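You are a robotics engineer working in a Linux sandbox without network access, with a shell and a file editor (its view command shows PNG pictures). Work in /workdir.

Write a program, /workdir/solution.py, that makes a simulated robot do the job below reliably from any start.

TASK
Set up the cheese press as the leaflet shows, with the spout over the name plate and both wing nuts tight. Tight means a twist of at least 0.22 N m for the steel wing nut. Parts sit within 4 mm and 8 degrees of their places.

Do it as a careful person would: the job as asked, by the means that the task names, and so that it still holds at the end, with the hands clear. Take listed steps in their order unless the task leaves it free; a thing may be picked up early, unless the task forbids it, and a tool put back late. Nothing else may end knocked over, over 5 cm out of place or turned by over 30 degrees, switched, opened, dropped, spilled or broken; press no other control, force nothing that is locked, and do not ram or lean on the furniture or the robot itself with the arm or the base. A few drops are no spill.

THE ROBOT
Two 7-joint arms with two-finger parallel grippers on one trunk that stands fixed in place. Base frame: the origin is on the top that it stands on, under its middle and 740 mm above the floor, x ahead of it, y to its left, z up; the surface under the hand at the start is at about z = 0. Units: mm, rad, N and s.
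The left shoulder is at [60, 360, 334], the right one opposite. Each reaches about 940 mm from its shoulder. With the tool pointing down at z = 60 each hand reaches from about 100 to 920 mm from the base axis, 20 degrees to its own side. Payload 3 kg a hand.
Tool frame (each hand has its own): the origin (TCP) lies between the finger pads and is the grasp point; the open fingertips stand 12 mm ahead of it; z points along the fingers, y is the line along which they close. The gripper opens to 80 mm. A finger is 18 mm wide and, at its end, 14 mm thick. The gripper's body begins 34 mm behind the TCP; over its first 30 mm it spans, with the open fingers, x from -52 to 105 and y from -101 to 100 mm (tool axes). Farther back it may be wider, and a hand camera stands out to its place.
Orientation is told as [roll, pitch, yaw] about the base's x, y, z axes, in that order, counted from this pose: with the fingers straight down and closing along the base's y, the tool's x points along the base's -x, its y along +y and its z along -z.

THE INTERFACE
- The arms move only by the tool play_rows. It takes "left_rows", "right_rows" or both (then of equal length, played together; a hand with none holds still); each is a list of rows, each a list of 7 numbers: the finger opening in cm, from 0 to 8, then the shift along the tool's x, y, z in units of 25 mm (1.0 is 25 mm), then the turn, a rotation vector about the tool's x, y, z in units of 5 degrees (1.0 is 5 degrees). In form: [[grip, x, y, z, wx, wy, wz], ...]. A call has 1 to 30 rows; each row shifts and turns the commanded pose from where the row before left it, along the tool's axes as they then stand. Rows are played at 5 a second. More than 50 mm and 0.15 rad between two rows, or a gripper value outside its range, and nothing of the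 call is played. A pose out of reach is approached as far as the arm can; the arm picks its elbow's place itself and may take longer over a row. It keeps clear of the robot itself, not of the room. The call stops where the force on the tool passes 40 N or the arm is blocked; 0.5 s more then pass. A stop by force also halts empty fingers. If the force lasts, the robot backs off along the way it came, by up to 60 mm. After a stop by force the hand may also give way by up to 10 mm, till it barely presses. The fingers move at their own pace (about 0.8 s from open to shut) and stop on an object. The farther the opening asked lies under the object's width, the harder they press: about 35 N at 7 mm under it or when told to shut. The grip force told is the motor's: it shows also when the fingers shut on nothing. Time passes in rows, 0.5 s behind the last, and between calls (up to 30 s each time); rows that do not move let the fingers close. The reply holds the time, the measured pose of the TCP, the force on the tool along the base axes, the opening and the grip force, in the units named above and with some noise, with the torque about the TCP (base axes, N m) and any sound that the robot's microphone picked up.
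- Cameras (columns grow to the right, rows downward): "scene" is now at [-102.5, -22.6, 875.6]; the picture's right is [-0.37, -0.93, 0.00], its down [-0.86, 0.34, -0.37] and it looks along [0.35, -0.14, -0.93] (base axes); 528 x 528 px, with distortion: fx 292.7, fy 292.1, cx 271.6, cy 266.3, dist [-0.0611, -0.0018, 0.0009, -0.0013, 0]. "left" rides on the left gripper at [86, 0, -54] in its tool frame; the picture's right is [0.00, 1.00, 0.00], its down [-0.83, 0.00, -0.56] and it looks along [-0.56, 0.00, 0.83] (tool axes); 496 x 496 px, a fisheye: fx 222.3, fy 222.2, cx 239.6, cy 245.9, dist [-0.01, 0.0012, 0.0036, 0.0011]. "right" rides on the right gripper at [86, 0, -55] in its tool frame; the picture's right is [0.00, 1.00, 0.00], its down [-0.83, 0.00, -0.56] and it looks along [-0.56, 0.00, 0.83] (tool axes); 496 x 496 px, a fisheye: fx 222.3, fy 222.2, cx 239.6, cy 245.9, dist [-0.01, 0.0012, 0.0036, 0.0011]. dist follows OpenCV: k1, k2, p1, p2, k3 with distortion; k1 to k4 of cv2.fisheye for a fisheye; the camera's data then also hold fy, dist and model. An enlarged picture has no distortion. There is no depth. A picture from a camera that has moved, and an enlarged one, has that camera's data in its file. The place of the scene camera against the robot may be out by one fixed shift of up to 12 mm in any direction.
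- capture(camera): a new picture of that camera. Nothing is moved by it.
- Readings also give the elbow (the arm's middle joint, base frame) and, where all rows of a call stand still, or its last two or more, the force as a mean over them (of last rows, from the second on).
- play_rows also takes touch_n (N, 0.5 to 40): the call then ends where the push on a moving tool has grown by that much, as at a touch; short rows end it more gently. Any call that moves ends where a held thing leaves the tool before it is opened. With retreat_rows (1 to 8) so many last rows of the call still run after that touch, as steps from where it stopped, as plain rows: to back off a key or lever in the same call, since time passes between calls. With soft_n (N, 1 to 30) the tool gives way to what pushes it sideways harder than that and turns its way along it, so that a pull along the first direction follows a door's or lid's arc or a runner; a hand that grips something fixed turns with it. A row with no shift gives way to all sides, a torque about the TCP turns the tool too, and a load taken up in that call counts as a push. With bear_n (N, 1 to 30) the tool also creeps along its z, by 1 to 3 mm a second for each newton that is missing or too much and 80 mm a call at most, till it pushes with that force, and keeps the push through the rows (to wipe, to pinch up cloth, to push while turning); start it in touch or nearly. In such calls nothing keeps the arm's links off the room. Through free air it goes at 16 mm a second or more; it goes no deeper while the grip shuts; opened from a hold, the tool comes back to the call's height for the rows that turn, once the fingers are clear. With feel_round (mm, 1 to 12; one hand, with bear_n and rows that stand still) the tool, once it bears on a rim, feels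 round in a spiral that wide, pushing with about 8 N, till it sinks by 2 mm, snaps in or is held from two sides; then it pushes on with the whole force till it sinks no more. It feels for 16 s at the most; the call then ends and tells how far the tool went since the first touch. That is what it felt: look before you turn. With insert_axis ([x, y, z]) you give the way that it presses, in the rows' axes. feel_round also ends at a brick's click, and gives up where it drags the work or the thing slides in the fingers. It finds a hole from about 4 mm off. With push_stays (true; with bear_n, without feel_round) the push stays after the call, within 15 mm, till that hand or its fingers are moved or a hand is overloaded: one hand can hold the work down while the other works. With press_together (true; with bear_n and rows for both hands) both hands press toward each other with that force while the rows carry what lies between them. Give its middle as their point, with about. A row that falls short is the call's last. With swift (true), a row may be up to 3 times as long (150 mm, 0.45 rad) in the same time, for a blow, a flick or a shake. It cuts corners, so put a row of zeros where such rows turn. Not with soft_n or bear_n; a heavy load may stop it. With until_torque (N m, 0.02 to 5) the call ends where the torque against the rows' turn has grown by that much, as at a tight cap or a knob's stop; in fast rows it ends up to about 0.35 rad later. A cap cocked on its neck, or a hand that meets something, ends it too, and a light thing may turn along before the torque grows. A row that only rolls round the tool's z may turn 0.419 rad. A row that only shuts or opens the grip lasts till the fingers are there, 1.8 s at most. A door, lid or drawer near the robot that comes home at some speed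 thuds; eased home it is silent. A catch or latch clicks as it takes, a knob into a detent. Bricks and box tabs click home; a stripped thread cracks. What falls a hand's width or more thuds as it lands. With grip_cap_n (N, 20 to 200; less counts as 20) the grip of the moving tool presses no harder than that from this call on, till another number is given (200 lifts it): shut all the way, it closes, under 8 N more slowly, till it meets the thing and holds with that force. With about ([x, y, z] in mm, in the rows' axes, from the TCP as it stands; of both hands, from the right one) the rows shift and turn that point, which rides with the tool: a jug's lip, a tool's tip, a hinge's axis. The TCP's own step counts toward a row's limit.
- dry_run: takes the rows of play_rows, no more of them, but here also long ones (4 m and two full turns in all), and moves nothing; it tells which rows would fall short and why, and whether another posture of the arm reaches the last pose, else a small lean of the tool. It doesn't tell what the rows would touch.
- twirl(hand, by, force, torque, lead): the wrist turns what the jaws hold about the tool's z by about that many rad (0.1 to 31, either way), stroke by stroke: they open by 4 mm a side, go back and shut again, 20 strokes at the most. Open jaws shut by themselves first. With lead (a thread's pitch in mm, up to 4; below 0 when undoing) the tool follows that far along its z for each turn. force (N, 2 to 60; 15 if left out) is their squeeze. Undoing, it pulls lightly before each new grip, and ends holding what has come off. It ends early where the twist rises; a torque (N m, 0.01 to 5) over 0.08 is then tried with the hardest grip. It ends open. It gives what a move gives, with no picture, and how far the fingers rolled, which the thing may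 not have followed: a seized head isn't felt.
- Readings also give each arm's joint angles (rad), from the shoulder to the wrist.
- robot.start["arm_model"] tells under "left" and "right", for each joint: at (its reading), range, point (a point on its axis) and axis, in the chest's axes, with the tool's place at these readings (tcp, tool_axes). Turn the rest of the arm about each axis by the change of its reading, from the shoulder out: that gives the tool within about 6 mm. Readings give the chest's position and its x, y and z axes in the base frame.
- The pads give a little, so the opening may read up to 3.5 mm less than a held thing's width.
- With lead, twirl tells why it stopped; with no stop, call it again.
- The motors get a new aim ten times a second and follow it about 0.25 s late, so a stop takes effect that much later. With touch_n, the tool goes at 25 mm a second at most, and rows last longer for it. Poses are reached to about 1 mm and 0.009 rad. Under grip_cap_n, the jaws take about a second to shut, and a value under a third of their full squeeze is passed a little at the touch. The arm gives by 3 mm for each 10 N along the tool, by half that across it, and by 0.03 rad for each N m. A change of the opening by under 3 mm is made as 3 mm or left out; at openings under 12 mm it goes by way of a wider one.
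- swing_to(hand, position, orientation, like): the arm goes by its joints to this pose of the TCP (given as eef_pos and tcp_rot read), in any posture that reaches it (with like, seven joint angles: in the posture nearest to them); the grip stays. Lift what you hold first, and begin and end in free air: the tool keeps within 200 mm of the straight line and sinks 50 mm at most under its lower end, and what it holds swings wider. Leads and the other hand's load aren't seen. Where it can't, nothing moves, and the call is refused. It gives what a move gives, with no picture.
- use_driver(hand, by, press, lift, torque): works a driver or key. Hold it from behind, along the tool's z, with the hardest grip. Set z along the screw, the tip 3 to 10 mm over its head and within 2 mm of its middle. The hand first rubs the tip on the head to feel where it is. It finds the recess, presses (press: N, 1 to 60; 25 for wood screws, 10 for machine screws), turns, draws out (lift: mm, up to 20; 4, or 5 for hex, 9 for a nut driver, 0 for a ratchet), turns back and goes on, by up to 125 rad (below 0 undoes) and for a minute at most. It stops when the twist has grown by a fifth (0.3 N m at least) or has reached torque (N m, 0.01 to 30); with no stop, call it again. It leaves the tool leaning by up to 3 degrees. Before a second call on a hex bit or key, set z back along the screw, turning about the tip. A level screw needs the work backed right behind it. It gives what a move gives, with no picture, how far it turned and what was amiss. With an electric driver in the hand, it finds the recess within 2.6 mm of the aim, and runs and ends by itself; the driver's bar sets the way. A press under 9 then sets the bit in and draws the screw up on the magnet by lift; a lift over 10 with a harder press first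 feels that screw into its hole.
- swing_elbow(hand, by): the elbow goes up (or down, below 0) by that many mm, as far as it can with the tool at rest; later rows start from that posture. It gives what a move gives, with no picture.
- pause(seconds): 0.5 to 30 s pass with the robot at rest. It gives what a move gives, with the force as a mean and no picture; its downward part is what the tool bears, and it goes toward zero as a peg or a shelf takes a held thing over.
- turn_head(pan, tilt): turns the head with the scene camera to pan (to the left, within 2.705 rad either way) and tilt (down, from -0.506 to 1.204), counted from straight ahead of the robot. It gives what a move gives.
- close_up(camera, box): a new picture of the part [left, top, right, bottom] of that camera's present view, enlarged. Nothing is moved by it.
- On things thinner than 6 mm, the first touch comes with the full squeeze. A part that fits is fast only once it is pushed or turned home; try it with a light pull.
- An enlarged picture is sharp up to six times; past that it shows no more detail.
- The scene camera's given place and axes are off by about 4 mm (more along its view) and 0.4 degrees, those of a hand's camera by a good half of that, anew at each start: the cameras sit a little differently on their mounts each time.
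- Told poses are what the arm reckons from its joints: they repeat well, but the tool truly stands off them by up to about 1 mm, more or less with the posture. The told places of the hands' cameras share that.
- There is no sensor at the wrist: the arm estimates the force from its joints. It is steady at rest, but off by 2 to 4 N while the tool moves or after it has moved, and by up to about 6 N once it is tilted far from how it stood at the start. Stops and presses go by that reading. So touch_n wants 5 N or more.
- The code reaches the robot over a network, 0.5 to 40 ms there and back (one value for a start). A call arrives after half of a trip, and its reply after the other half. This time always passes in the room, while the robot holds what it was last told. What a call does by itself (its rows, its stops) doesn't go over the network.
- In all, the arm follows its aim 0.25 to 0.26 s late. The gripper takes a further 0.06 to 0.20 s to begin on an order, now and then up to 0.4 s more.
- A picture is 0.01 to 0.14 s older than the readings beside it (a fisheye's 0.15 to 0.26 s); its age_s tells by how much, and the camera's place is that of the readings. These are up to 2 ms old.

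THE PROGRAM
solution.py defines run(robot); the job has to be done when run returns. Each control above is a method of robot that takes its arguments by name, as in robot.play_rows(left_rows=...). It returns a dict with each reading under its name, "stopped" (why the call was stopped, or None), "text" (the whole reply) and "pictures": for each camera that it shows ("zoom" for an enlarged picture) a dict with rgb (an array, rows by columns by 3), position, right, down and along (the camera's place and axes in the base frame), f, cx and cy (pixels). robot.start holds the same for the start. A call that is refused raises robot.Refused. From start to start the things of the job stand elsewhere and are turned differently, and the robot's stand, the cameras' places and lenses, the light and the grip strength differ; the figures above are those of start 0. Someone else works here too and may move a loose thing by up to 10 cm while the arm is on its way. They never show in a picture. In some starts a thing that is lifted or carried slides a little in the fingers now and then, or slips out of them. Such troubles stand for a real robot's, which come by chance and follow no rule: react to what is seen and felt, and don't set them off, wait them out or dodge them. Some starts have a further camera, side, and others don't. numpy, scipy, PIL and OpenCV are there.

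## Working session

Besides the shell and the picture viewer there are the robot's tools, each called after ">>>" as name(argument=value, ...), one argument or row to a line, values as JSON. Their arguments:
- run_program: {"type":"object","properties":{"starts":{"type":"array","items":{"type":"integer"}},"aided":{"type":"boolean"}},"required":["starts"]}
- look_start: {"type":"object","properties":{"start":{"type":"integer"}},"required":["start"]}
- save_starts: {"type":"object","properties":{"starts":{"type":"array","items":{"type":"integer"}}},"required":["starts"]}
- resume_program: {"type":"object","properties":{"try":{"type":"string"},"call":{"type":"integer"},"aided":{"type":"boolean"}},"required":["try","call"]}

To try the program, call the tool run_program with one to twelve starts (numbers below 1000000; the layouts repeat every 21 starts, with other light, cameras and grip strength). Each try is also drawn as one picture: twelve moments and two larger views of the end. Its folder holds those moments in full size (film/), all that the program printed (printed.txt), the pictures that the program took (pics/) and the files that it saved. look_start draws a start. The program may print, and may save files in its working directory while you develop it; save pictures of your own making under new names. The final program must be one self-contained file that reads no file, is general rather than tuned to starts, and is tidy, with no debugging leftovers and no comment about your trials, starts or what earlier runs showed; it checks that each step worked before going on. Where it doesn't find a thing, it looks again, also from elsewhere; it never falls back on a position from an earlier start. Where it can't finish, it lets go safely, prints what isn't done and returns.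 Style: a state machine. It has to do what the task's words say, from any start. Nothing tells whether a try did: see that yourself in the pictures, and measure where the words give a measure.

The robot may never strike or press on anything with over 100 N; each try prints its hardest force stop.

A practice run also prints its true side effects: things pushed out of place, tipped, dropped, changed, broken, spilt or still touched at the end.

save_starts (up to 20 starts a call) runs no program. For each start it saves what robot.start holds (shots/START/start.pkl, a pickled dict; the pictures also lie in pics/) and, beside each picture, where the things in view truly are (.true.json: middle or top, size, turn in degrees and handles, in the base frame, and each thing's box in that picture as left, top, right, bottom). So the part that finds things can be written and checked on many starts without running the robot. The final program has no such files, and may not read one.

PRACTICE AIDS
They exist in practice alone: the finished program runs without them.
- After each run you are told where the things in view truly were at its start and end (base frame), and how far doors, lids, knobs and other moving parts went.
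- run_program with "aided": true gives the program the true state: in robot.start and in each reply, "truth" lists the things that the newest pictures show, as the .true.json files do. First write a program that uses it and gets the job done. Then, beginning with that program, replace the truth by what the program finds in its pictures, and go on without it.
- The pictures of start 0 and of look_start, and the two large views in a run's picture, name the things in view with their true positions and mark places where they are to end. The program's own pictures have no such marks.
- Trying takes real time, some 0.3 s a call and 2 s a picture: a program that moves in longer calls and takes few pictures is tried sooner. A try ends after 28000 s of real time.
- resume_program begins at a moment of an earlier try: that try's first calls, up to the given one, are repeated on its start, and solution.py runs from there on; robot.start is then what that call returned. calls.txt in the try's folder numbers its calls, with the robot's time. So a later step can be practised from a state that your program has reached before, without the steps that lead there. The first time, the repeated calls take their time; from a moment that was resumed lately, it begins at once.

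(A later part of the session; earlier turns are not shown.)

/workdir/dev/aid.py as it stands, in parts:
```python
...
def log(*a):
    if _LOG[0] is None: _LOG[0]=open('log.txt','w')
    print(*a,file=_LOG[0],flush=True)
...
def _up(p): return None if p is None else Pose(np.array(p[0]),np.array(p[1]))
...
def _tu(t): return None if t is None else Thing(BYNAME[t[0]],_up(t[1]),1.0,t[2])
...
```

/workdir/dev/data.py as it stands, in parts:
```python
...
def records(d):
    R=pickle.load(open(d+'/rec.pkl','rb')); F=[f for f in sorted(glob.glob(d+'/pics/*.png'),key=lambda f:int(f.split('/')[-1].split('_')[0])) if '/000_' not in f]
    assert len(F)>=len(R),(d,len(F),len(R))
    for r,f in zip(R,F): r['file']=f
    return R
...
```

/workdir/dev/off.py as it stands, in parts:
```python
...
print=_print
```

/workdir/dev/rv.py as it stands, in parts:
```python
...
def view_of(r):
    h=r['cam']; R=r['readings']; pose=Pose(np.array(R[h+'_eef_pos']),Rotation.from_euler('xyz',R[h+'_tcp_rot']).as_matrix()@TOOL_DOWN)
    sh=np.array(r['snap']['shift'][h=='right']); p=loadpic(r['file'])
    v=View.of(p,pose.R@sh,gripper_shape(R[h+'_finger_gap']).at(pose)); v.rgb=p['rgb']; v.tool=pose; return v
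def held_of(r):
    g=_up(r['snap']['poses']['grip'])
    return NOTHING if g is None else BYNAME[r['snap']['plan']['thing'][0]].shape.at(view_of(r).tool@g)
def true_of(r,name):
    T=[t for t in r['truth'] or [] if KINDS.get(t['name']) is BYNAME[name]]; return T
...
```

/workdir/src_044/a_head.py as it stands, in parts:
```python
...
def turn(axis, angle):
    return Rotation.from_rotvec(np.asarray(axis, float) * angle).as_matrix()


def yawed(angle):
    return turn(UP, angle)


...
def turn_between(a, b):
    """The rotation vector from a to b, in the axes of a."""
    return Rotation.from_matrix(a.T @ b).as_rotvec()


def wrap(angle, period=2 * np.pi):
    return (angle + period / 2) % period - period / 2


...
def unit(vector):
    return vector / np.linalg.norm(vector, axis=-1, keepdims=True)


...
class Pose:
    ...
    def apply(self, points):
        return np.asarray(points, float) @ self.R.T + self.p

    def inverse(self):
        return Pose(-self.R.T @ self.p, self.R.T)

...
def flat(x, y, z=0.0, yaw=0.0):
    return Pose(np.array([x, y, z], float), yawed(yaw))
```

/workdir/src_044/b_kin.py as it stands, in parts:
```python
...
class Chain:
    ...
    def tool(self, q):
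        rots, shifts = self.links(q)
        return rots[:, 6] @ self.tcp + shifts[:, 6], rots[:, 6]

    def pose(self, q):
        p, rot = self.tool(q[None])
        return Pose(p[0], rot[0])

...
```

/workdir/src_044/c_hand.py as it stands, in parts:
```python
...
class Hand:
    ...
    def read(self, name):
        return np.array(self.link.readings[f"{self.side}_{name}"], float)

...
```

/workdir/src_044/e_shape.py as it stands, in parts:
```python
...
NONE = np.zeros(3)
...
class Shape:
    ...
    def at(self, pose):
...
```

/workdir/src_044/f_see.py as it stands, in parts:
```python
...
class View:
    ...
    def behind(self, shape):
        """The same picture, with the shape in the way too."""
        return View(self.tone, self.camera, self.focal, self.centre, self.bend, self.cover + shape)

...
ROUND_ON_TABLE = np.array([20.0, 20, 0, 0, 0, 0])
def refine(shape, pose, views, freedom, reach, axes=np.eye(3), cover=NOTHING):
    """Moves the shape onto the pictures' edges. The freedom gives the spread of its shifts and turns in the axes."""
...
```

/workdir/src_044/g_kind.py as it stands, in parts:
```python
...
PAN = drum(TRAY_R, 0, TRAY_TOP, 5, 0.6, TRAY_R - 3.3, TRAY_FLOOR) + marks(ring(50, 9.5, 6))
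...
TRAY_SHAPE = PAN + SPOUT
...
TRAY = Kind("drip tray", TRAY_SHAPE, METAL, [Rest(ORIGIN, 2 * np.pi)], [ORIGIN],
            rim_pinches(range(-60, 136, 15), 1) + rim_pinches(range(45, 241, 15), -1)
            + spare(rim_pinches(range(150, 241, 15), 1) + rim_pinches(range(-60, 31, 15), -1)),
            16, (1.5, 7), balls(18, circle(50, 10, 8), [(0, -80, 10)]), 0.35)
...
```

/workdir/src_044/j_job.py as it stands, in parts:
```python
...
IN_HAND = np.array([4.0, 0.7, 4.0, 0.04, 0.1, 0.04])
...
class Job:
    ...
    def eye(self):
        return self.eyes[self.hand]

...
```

View /tmp/m.png

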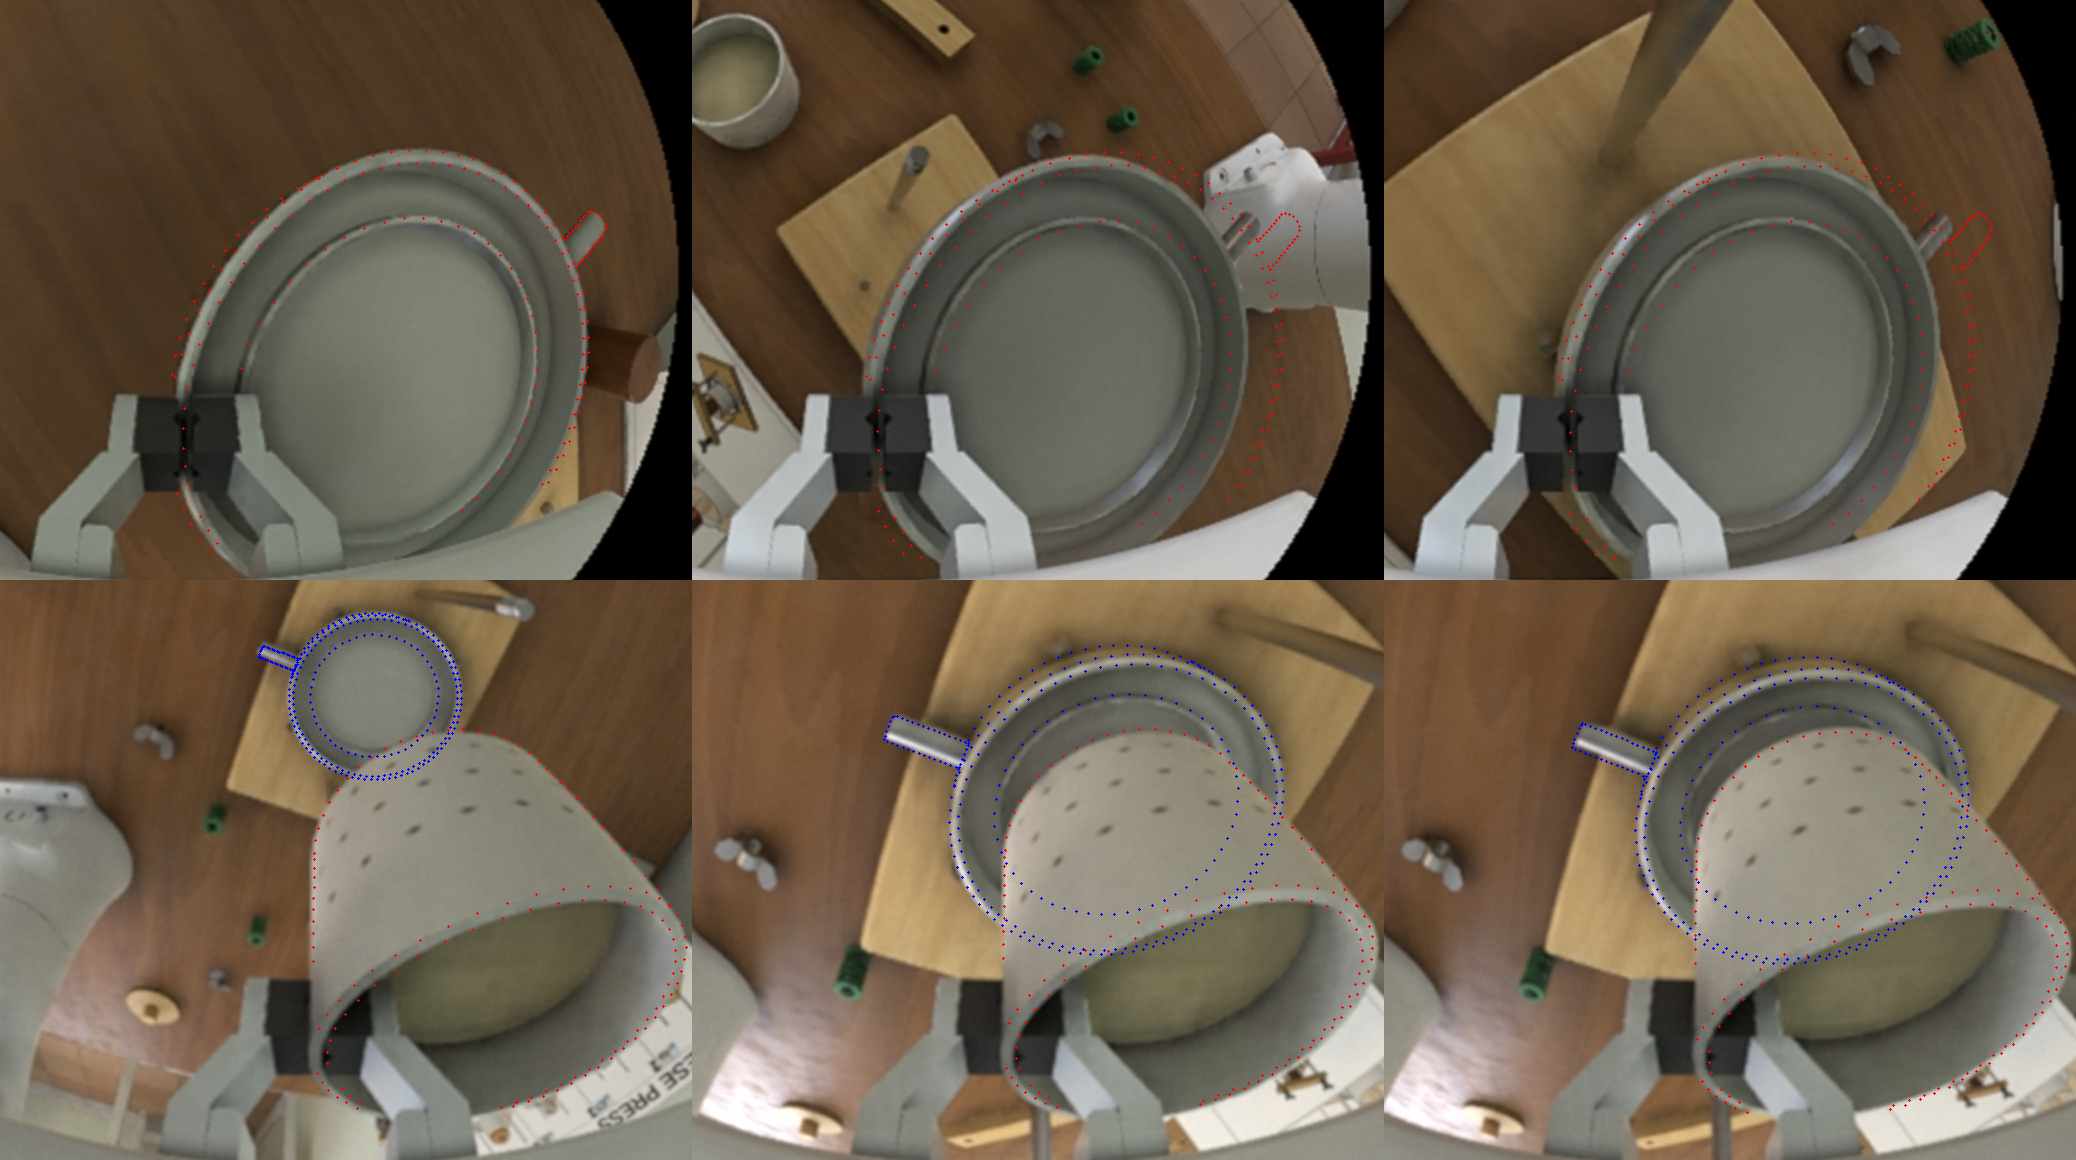

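```bash
cd /workdir && cat > /tmp/d2.py <<'EOF'
exec(open('/workdir/dev/off.py').read())
import glob
locate=_locate; refine=_refine
for d in sorted(glob.glob('runs/039_start*'))+['runs/044_start147']:
    R=records(d)
    S=[i for i,r in enumerate(R) if r['tag']=='seat' and len(r['snap']['placed'])==1 and not r['zoom']]
    if len(S)<2: continue
    i=S[1]; r=R[i]; held=held_of(r); wide=view_of(r).behind(held)
    views=[wide]+[view_of(z).behind(held) for z in R[i+1:i+3] if z['zoom'] and z['call']<=r['call']+2]
    press=_tu(r['snap']['base']).pose
    T=[t for q in R[i:i+4] for t in true_of(q,'drip tray')]
    t=T[0] if T else dict(centre=[298,-91,42],yaw=-97)
    c=np.array(t['centre'][:2])+14*(yawed(np.radians(t['yaw']))@[0,1,0])[:2]
    o=[]
    for sh,vs_ in ((TRAY_SHAPE,views),(PAN,[wide])):
        f=locate(sh.at(flat(0,0,32)),[press],vs_,5,ROUND_ON_TABLE); o.append('m%.2f n%.0f err %s'%(f.match,f.count,(f.pose.p[:2]-c).round(1)))
    print(d[5:],'yaw off %.1f'%np.degrees(wrap(np.radians(t['yaw'])-press.yaw)),*o,sep=' | ')
EOF
python3 /tmp/d2.py; grep -hE '=found (curd|drip)|=clutter' runs/044_start147/log.txt | tail -12 | cut -c1-260;  grep -hE '=found drip|=clutter' runs/044_start150/log.txt | tail -6 | cut -c1-260
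```

```text
039_start108 | yaw off 0.4 | m0.80 n218 err [ 1.6 -1.1] | m0.80 n119 err [ 1.6 -0.8]
039_start109 | yaw off 0.6 | m0.81 n265 err [0.6 0.2] | m0.85 n118 err [0.1 0.4]
039_start110 | yaw off -0.4 | m0.74 n224 err [-0.4  1.7] | m0.80 n120 err [-0.1  0.9]
039_start111 | yaw off -0.5 | m0.84 n223 err [ 0.1 -0.9] | m0.87 n118 err [ 0.  -0.6]
039_start112 | yaw off 0.5 | m0.83 n139 err [-0.4 -1.5] | m0.81 n116 err [-0.4 -1.4]
039_start114 | yaw off -0.2 | m0.74 n235 err [-0.1 -0.4] | m0.81 n117 err [ 0.3 -0.6]
039_start115 | yaw off -0.9 | m0.86 n168 err [-0.2  1.5] | m0.87 n118 err [-0.3  1.5]
039_start117 | yaw off 1.1 | m0.78 n242 err [ 0.4 -0.3] | m0.82 n121 err [ 0.7 -0.3]
039_start118 | yaw off 0.4 | m0.76 n232 err [0.8 0.3] | m0.80 n124 err [0.3 0.2]
039_start119 | yaw off 0.4 | m0.71 n234 err [ 1.  -0.9] | m0.80 n118 err [ 1.6 -1.3]
039_start121 | yaw off 1.3 | m0.71 n217 err [ 0.8 -0.5] | m0.84 n119 err [ 0.2 -1.4]
039_start122 | yaw off 0.4 | m0.81 n231 err [ 1.  -1.7] | m0.82 n118 err [ 1.  -1.4]
044_start147 | yaw off -3.6 | m0.62 n226 err [-0.1  2.3] | m0.80 n119 err [-0.8 -1.7]
=clutter 571.0 [[567.0, 514.0, 1.0, 75.0, 46.0, 12.0, 0.0, 175.0, 0.0], [710.0, 422.0, 0.0, 68.0, 49.0, 12.0, 0.0, 175.0, 0.0], [712.0, 292.0, 2.0, 52.0, 56.0, 12.0, 0.0, 175.0, 0.0]]
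=found drip tray 0.81 at [296.  -94.1  42. ]
=clutter 571.0 [[569.0, 499.0, 0.0, 62.0, 46.0, 12.0, 0.0, 175.0, 0.0], [710.0, 405.0, 1.0, 43.0, 62.0, 12.0, 0.0, 175.0, 0.0], [706.0, 291.0, 1.0, 58.0, 45.0, 12.0, 0.0, 175.0, 0.0], [648.0, -766.0, 1.0, 47.0, 81.0, 12.0, 0.0, 175.0, 0.0]]
=found drip tray 0.81 at [296.6 -93.8  42. ]
=clutter 571.0 [[568.0, 492.0, 2.0, 46.0, 58.0, 12.0, 0.0, 175.0, 0.0], [710.0, 317.0, 0.0, 56.0, 128.0, 12.0, 0.0, 175.0, 0.0], [644.0, -766.0, 1.0, 47.0, 75.0, 12.0, 0.0, 175.0, 0.0]]
=found drip tray 0.81 at [296.2 -94.   42. ]
=clutter 571.0 [[569.0, 499.0, 1.0, 61.0, 47.0, 12.0, 0.0, 175.0, 0.0], [710.0, 405.0, 1.0, 43.0, 62.0, 12.0, 0.0, 175.0, 0.0], [706.0, 291.0, 1.0, 58.0, 45.0, 12.0, 0.0, 175.0, 0.0], [648.0, -766.0, 1.0, 47.0, 80.0, 12.0, 0.0, 175.0, 0.0]]
=found drip tray 0.81 at [296.7 -94.1  42. ]
=clutter 571.0 [[568.0, 492.0, 2.0, 46.0, 58.0, 12.0, 0.0, 175.0, 0.0], [710.0, 317.0, 0.0, 56.0, 129.0, 12.0, 0.0, 175.0, 0.0], [644.0, -766.0, 1.0, 47.0, 76.0, 12.0, 0.0, 175.0, 0.0]]
=found drip tray 0.81 at [296.1 -92.9  42. ]
=found curd hoop 0.37 at [ -40.3 -110.5   46. ]
=clutter 571.0 [[568.0, 515.0, 1.0, 74.0, 46.0, 12.0, 0.0, 175.0, 0.0], [710.0, 422.0, 0.0, 68.0, 49.0, 12.0, 0.0, 175.0, 0.0], [712.0, 292.0, 2.0, 52.0, 56.0, 12.0, 0.0, 175.0, 0.0]]
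=clutter 869.0 [[566.0, 814.0, 1.0, 76.0, 46.0, 12.0, 0.0, 175.0, 0.0], [710.0, 725.0, 0.0, 71.0, 48.0, 12.0, 0.0, 175.0, 0.0], [711.0, 596.0, 2.0, 52.0, 57.0, 12.0, 0.0, 175.0, 0.0], [655.0, -455.0, 1.0, 46.0, 82.0, 12.0, 0.0, 175.0, 0.0]]
=clutter 869.0 [[546.0, 813.0, 1.0, 72.0, 44.0, 12.0, 0.0, 175.0, 0.0], [706.0, 694.0, 2.0, 152.0, 62.0, 12.0, 0.0, 175.0, 0.0], [656.0, -422.0, 2.0, 45.0, 70.0, 12.0, 0.0, 175.0, 0.0]]
=clutter 869.0 [[551.0, 817.0, 1.0, 72.0, 44.0, 12.0, 0.0, 175.0, 0.0], [697.0, 748.0, 1.0, 85.0, 36.0, 12.0, 0.0, 175.0, 0.0], [711.0, 599.0, 2.0, 57.0, 57.0, 12.0, 0.0, 175.0, 0.0], [652.0, -440.0, 2.0, 46.0, 64.0, 12.0, 0.0, 175.0, 0.0]]
=clutter 869.0 [[565.0, 816.0, 1.0, 77.0, 45.0, 12.0, 0.0, 175.0, 0.0], [715.0, 719.0, 0.0, 76.0, 46.0, 12.0, 0.0, 175.0, 0.0], [711.0, 596.0, 2.0, 56.0, 57.0, 12.0, 0.0, 175.0, 0.0], [656.0, -456.0, 1.0, 46.0, 80.0, 12.0, 0.0, 175.0, 0.0]]
=found drip tray 0.36 at [410.9 -81.5  10. ]
=clutter 869.0 [[558.0, 809.0, 1.0, 71.0, 34.0, 12.0, 0.0, 175.0, 0.0], [697.0, 747.0, 1.0, 86.0, 36.0, 12.0, 0.0, 175.0, 0.0], [711.0, 600.0, 2.0, 56.0, 57.0, 12.0, 0.0, 175.0, 0.0], [654.0, -441.0, 2.0, 45.0, 66.0, 12.0, 0.0, 175.0, 0.0]]
```

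```bash
cd /workdir && python3 - <<'EOF'
import glob,re,collections
D=collections.defaultdict(list)
for f in glob.glob('runs/03[6-9]_start*/log.txt')+glob.glob('runs/04[04]_start*/log.txt'):
    first=True
    for l in open(f):
        if l.startswith('STATE grasp'): first=True
        m=re.match(r'=grip ([a-z ]+) \[([^\]]*)\]',l)
        if m:
            v=[float(x) for x in m[2].split(',')]
            if first: v=v[1:]
            first=False
            D[m[1]].append((max(v),f[5:-8]))
for k,v in D.items():
    low=collections.Counter(r for m,r in v if m<=0.5)
    v.sort(); print(k,len(v),'p1 %.2f p5 %.2f p50 %.2f'%(v[len(v)//100][0],v[len(v)//20][0],v[len(v)//2][0]),dict(low))
EOF
cat > /tmp/d3.py <<'EOF'
exec(open('/workdir/dev/off.py').read())
locate=_locate; refine=_refine
R=records('runs/044_start150')
for i,r in enumerate(R):
    if r['call'] not in (60,70,75,89,106,136,199): continue
    views=[view_of(r),view_of(R[i+1])]; tool=views[0].tool; seen=_up(r['snap']['poses']['grip_seen'])
    axis=unit(np.cross(seen.R[:,2],(0,1,0))); o=[]
    for a in (0,-0.05,-0.1,-0.15,0.05,0.1,0.15,0.2):
        g=Pose(NONE,turn(axis,a))@seen
        f=refine(TRAY.shape,tool@g,views,IN_HAND,2.5,tool.R); now=tool.inverse()@f.pose
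        o.append((round(f.match,2),a,(now@seen.inverse()).p.round(1).tolist(),turn_between(np.eye(3),(now@seen.inverse()).R).round(2).tolist()))
    print(r['call'],[x[0] for x in o],max(o)[1:])
EOF
python3 /tmp/d3.py
```

```text
drip tray 192 p1 0.32 p5 0.39 p50 0.79 {'036_start80': 2, '037_start86': 1, '037_start85': 6, '044_start150': 17, '044_start155': 3}
curd hoop 176 p1 0.71 p5 0.73 p50 0.82 {}
follower 140 p1 0.67 p5 0.70 p50 0.76 {}
pusher 201 p1 0.75 p5 0.82 p50 0.88 {}
beam 364 p1 0.55 p5 0.70 p50 0.86 {'036_start82': 2}
spring 370 p1 0.91 p5 0.91 p50 0.93 {}
wing nut 559 p1 0.61 p5 0.65 p50 0.75 {}
60 [np.float64(0.89), np.float64(0.51), np.float64(0.4), np.float64(0.39), np.float64(0.5), np.float64(0.43), np.float64(0.4), np.float64(0.39)] (0, [0.5, 0.1, 0.6], [-0.0, -0.0, 0.01])
70 [np.float64(0.26), np.float64(0.29), np.float64(0.26), np.float64(0.29), np.float64(0.31), np.float64(0.71), np.float64(0.61), np.float64(0.39)] (0.1, [0.2, -0.3, 7.7], [0.04, -0.05, 0.06])
75 [np.float64(0.29), np.float64(0.27), np.float64(0.26), np.float64(0.24), np.float64(0.34), np.float64(0.61), np.float64(0.68), np.float64(0.4)] (0.15, [3.0, -0.8, 2.8], [0.09, -0.07, 0.09])
89 [np.float64(0.31), np.float64(0.26), np.float64(0.28), np.float64(0.25), np.float64(0.41), np.float64(0.75), np.float64(0.34), np.float64(0.36)] (0.1, [-1.9, -0.4, 2.6], [0.08, 0.03, 0.03])
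106 [np.float64(0.35), np.float64(0.26), np.float64(0.27), np.float64(0.26), np.float64(0.54), np.float64(0.68), np.float64(0.43), np.float64(0.41)] (0.1, [2.6, -0.4, 3.3], [0.06, -0.02, 0.07])
136 [np.float64(0.29), np.float64(0.25), np.float64(0.28), np.float64(0.27), np.float64(0.38), np.float64(0.9), np.float64(0.59), np.float64(0.43)] (0.1, [-1.1, -0.4, 6.9], [0.05, -0.01, 0.04])
```

```bash
cd /workdir && cat > /tmp/d4.py <<'EOF'
exec(open('/workdir/dev/off.py').read())
import time
locate=_locate; refine=_refine
for d in ('044_start150','044_start155','037_start85','037_start86','036_start80','039_start108','039_start111','044_start149','044_start153'):
    R=records('runs/'+d); n=0
    for i,r in enumerate(R):
        if r['zoom'] or r['tag'] not in('seat',) or r['snap']['placed'] or n>=3: continue
        n+=1
        views=[view_of(r)]+([view_of(R[i+1])] if R[i+1]['zoom'] else []); tool=views[0].tool; seen=_up(r['snap']['poses']['grip_seen'])
        fit=lambda g:refine(TRAY.shape,tool@g,views,IN_HAND,2.5,tool.R)
        t=time.time(); same=fit(seen)
        axis=unit(np.cross(seen.R[:,2],seen.p))
        H=[Pose(np.array([x,0,z]),turn(axis,a))@seen for x in (-4,0,4) for z in (0,4,8) for a in (0.04,0.08,0.12,0.17)]
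        b=max(map(fit,H),key=lambda f:f.match); b2=fit(tool.inverse()@b.pose)
        ch=tool.inverse()@b2.pose@seen.inverse(); T=true_of(r,'drip tray'); g=ch@_up(r['snap']['poses']['grip'])
        e=((tool@g).apply(TRAY.middle)-T[0]['centre']).round(1) if T else ''
        print(d,r['call'],'same %.2f best %.2f again %.2f'%(same.match,b.match,b2.match),ch.p.round(1),turn_between(np.eye(3),ch.R).round(2),e,'%.1fs'%(time.time()-t))
EOF
python3 /tmp/d4.py
```

```text
044_start150 70 same 0.26 best 0.85 again 0.84 [-1.6 -0.1  7.2] [ 0.05 -0.05  0.03]  0.9s
044_start150 75 same 0.29 best 0.90 again 0.90 [-1.9 -0.3  8.2] [ 0.05 -0.05  0.04]  0.7s
044_start150 89 same 0.31 best 0.91 again 0.91 [-1.5 -0.5  7.6] [ 0.04 -0.    0.03]  0.8s
044_start155 91 same 0.26 best 0.71 again 0.73 [ 5.4 -0.5  4.3] [-0.1   0.03 -0.03]  0.5s
044_start155 95 same 0.33 best 0.71 again 0.74 [ 5.1 -0.9  4.6] [-0.1   0.03 -0.02]  0.5s
044_start155 108 same 0.34 best 0.73 again 0.75 [ 5.3 -0.7  4. ] [-0.1   0.   -0.02]  0.5s
037_start85 58 same 0.75 best 0.53 again 0.54 [-4.   0.7  5.7] [0.07 0.02 0.02] [-3.4 -6.4 -7.2] 0.5s
037_start85 62 same 0.49 best 0.75 again 0.76 [ 2.3 -0.4  2.9] [0.03 0.   0.01] [0.5 0.7 0.7] 0.5s
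037_start85 76 same 0.38 best 0.72 again 0.74 [1.7 0.2 4.3] [ 0.16  0.01 -0.03] [ 0.4  0.5 -0.8] 0.4s
037_start86 62 same 0.77 best 0.65 again 0.78 [-2.8  0.4  0.2] [ 0.    0.   -0.03] [-0.8 -0.8 -0.7] 0.8s
037_start86 67 same 0.29 best 0.85 again 0.85 [-1.1  0.2  5.4] [ 0.05 -0.02 -0.02] [-1.2 -1.  -1.4] 0.8s
036_start80 66 same 0.81 best 0.64 again 0.66 [0.1 1.1 3.4] [ 0.01 -0.    0.02] [-0.4  0.2 -0.5] 0.7s
036_start80 71 same 0.87 best 0.60 again 0.71 [-2.3  0.  -1.5] [-0.02  0.    0.04] [-0.7 -1.7 -0.9] 0.8s
036_start80 164 same 0.78 best 0.51 again 0.50 [-3.3 -0.3  2.1] [-0.12  0.04 -0.01] [ -1.2  -5.5 -11.5] 0.8s
039_start108 63 same 0.82 best 0.71 again 0.81 [ 0.7 -0.6 -0.3] [0.   0.01 0.01] [-0.8  0.6  0. ] 0.5s
039_start108 67 same 0.77 best 0.77 again 0.78 [ 0.3 -0.4  0.1] [-0.    0.01  0.  ] [-1.3 -0.  -0.8] 0.5s
039_start111 68 same 0.77 best 0.60 again 0.64 [-2.2  0.6  1.8] [ 0.01 -0.03  0.01] [-1.5  0.7 -0.9] 0.8s
039_start111 73 same 0.88 best 0.57 again 0.73 [-2.5  0.1 -0.7] [-0.01  0.    0.04] [-1.  -0.7 -0. ] 0.7s
044_start149 61 same 0.70 best 0.71 again 0.72 [-2.3 -0.1  0.2] [ 0.01  0.   -0.04]  0.8s
044_start149 66 same 0.75 best 0.61 again 0.78 [-3.  -0.4 -1. ] [ 0.01 -0.   -0.05]  0.8s
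044_start153 68 same 0.80 best 0.74 again 0.79 [0.2 0.5 0. ] [ 0. -0. -0.]  0.5s
044_start153 72 same 0.86 best 0.64 again 0.79 [-0.8  0.5 -0. ] [-0.    0.    0.02]  0.5s
```

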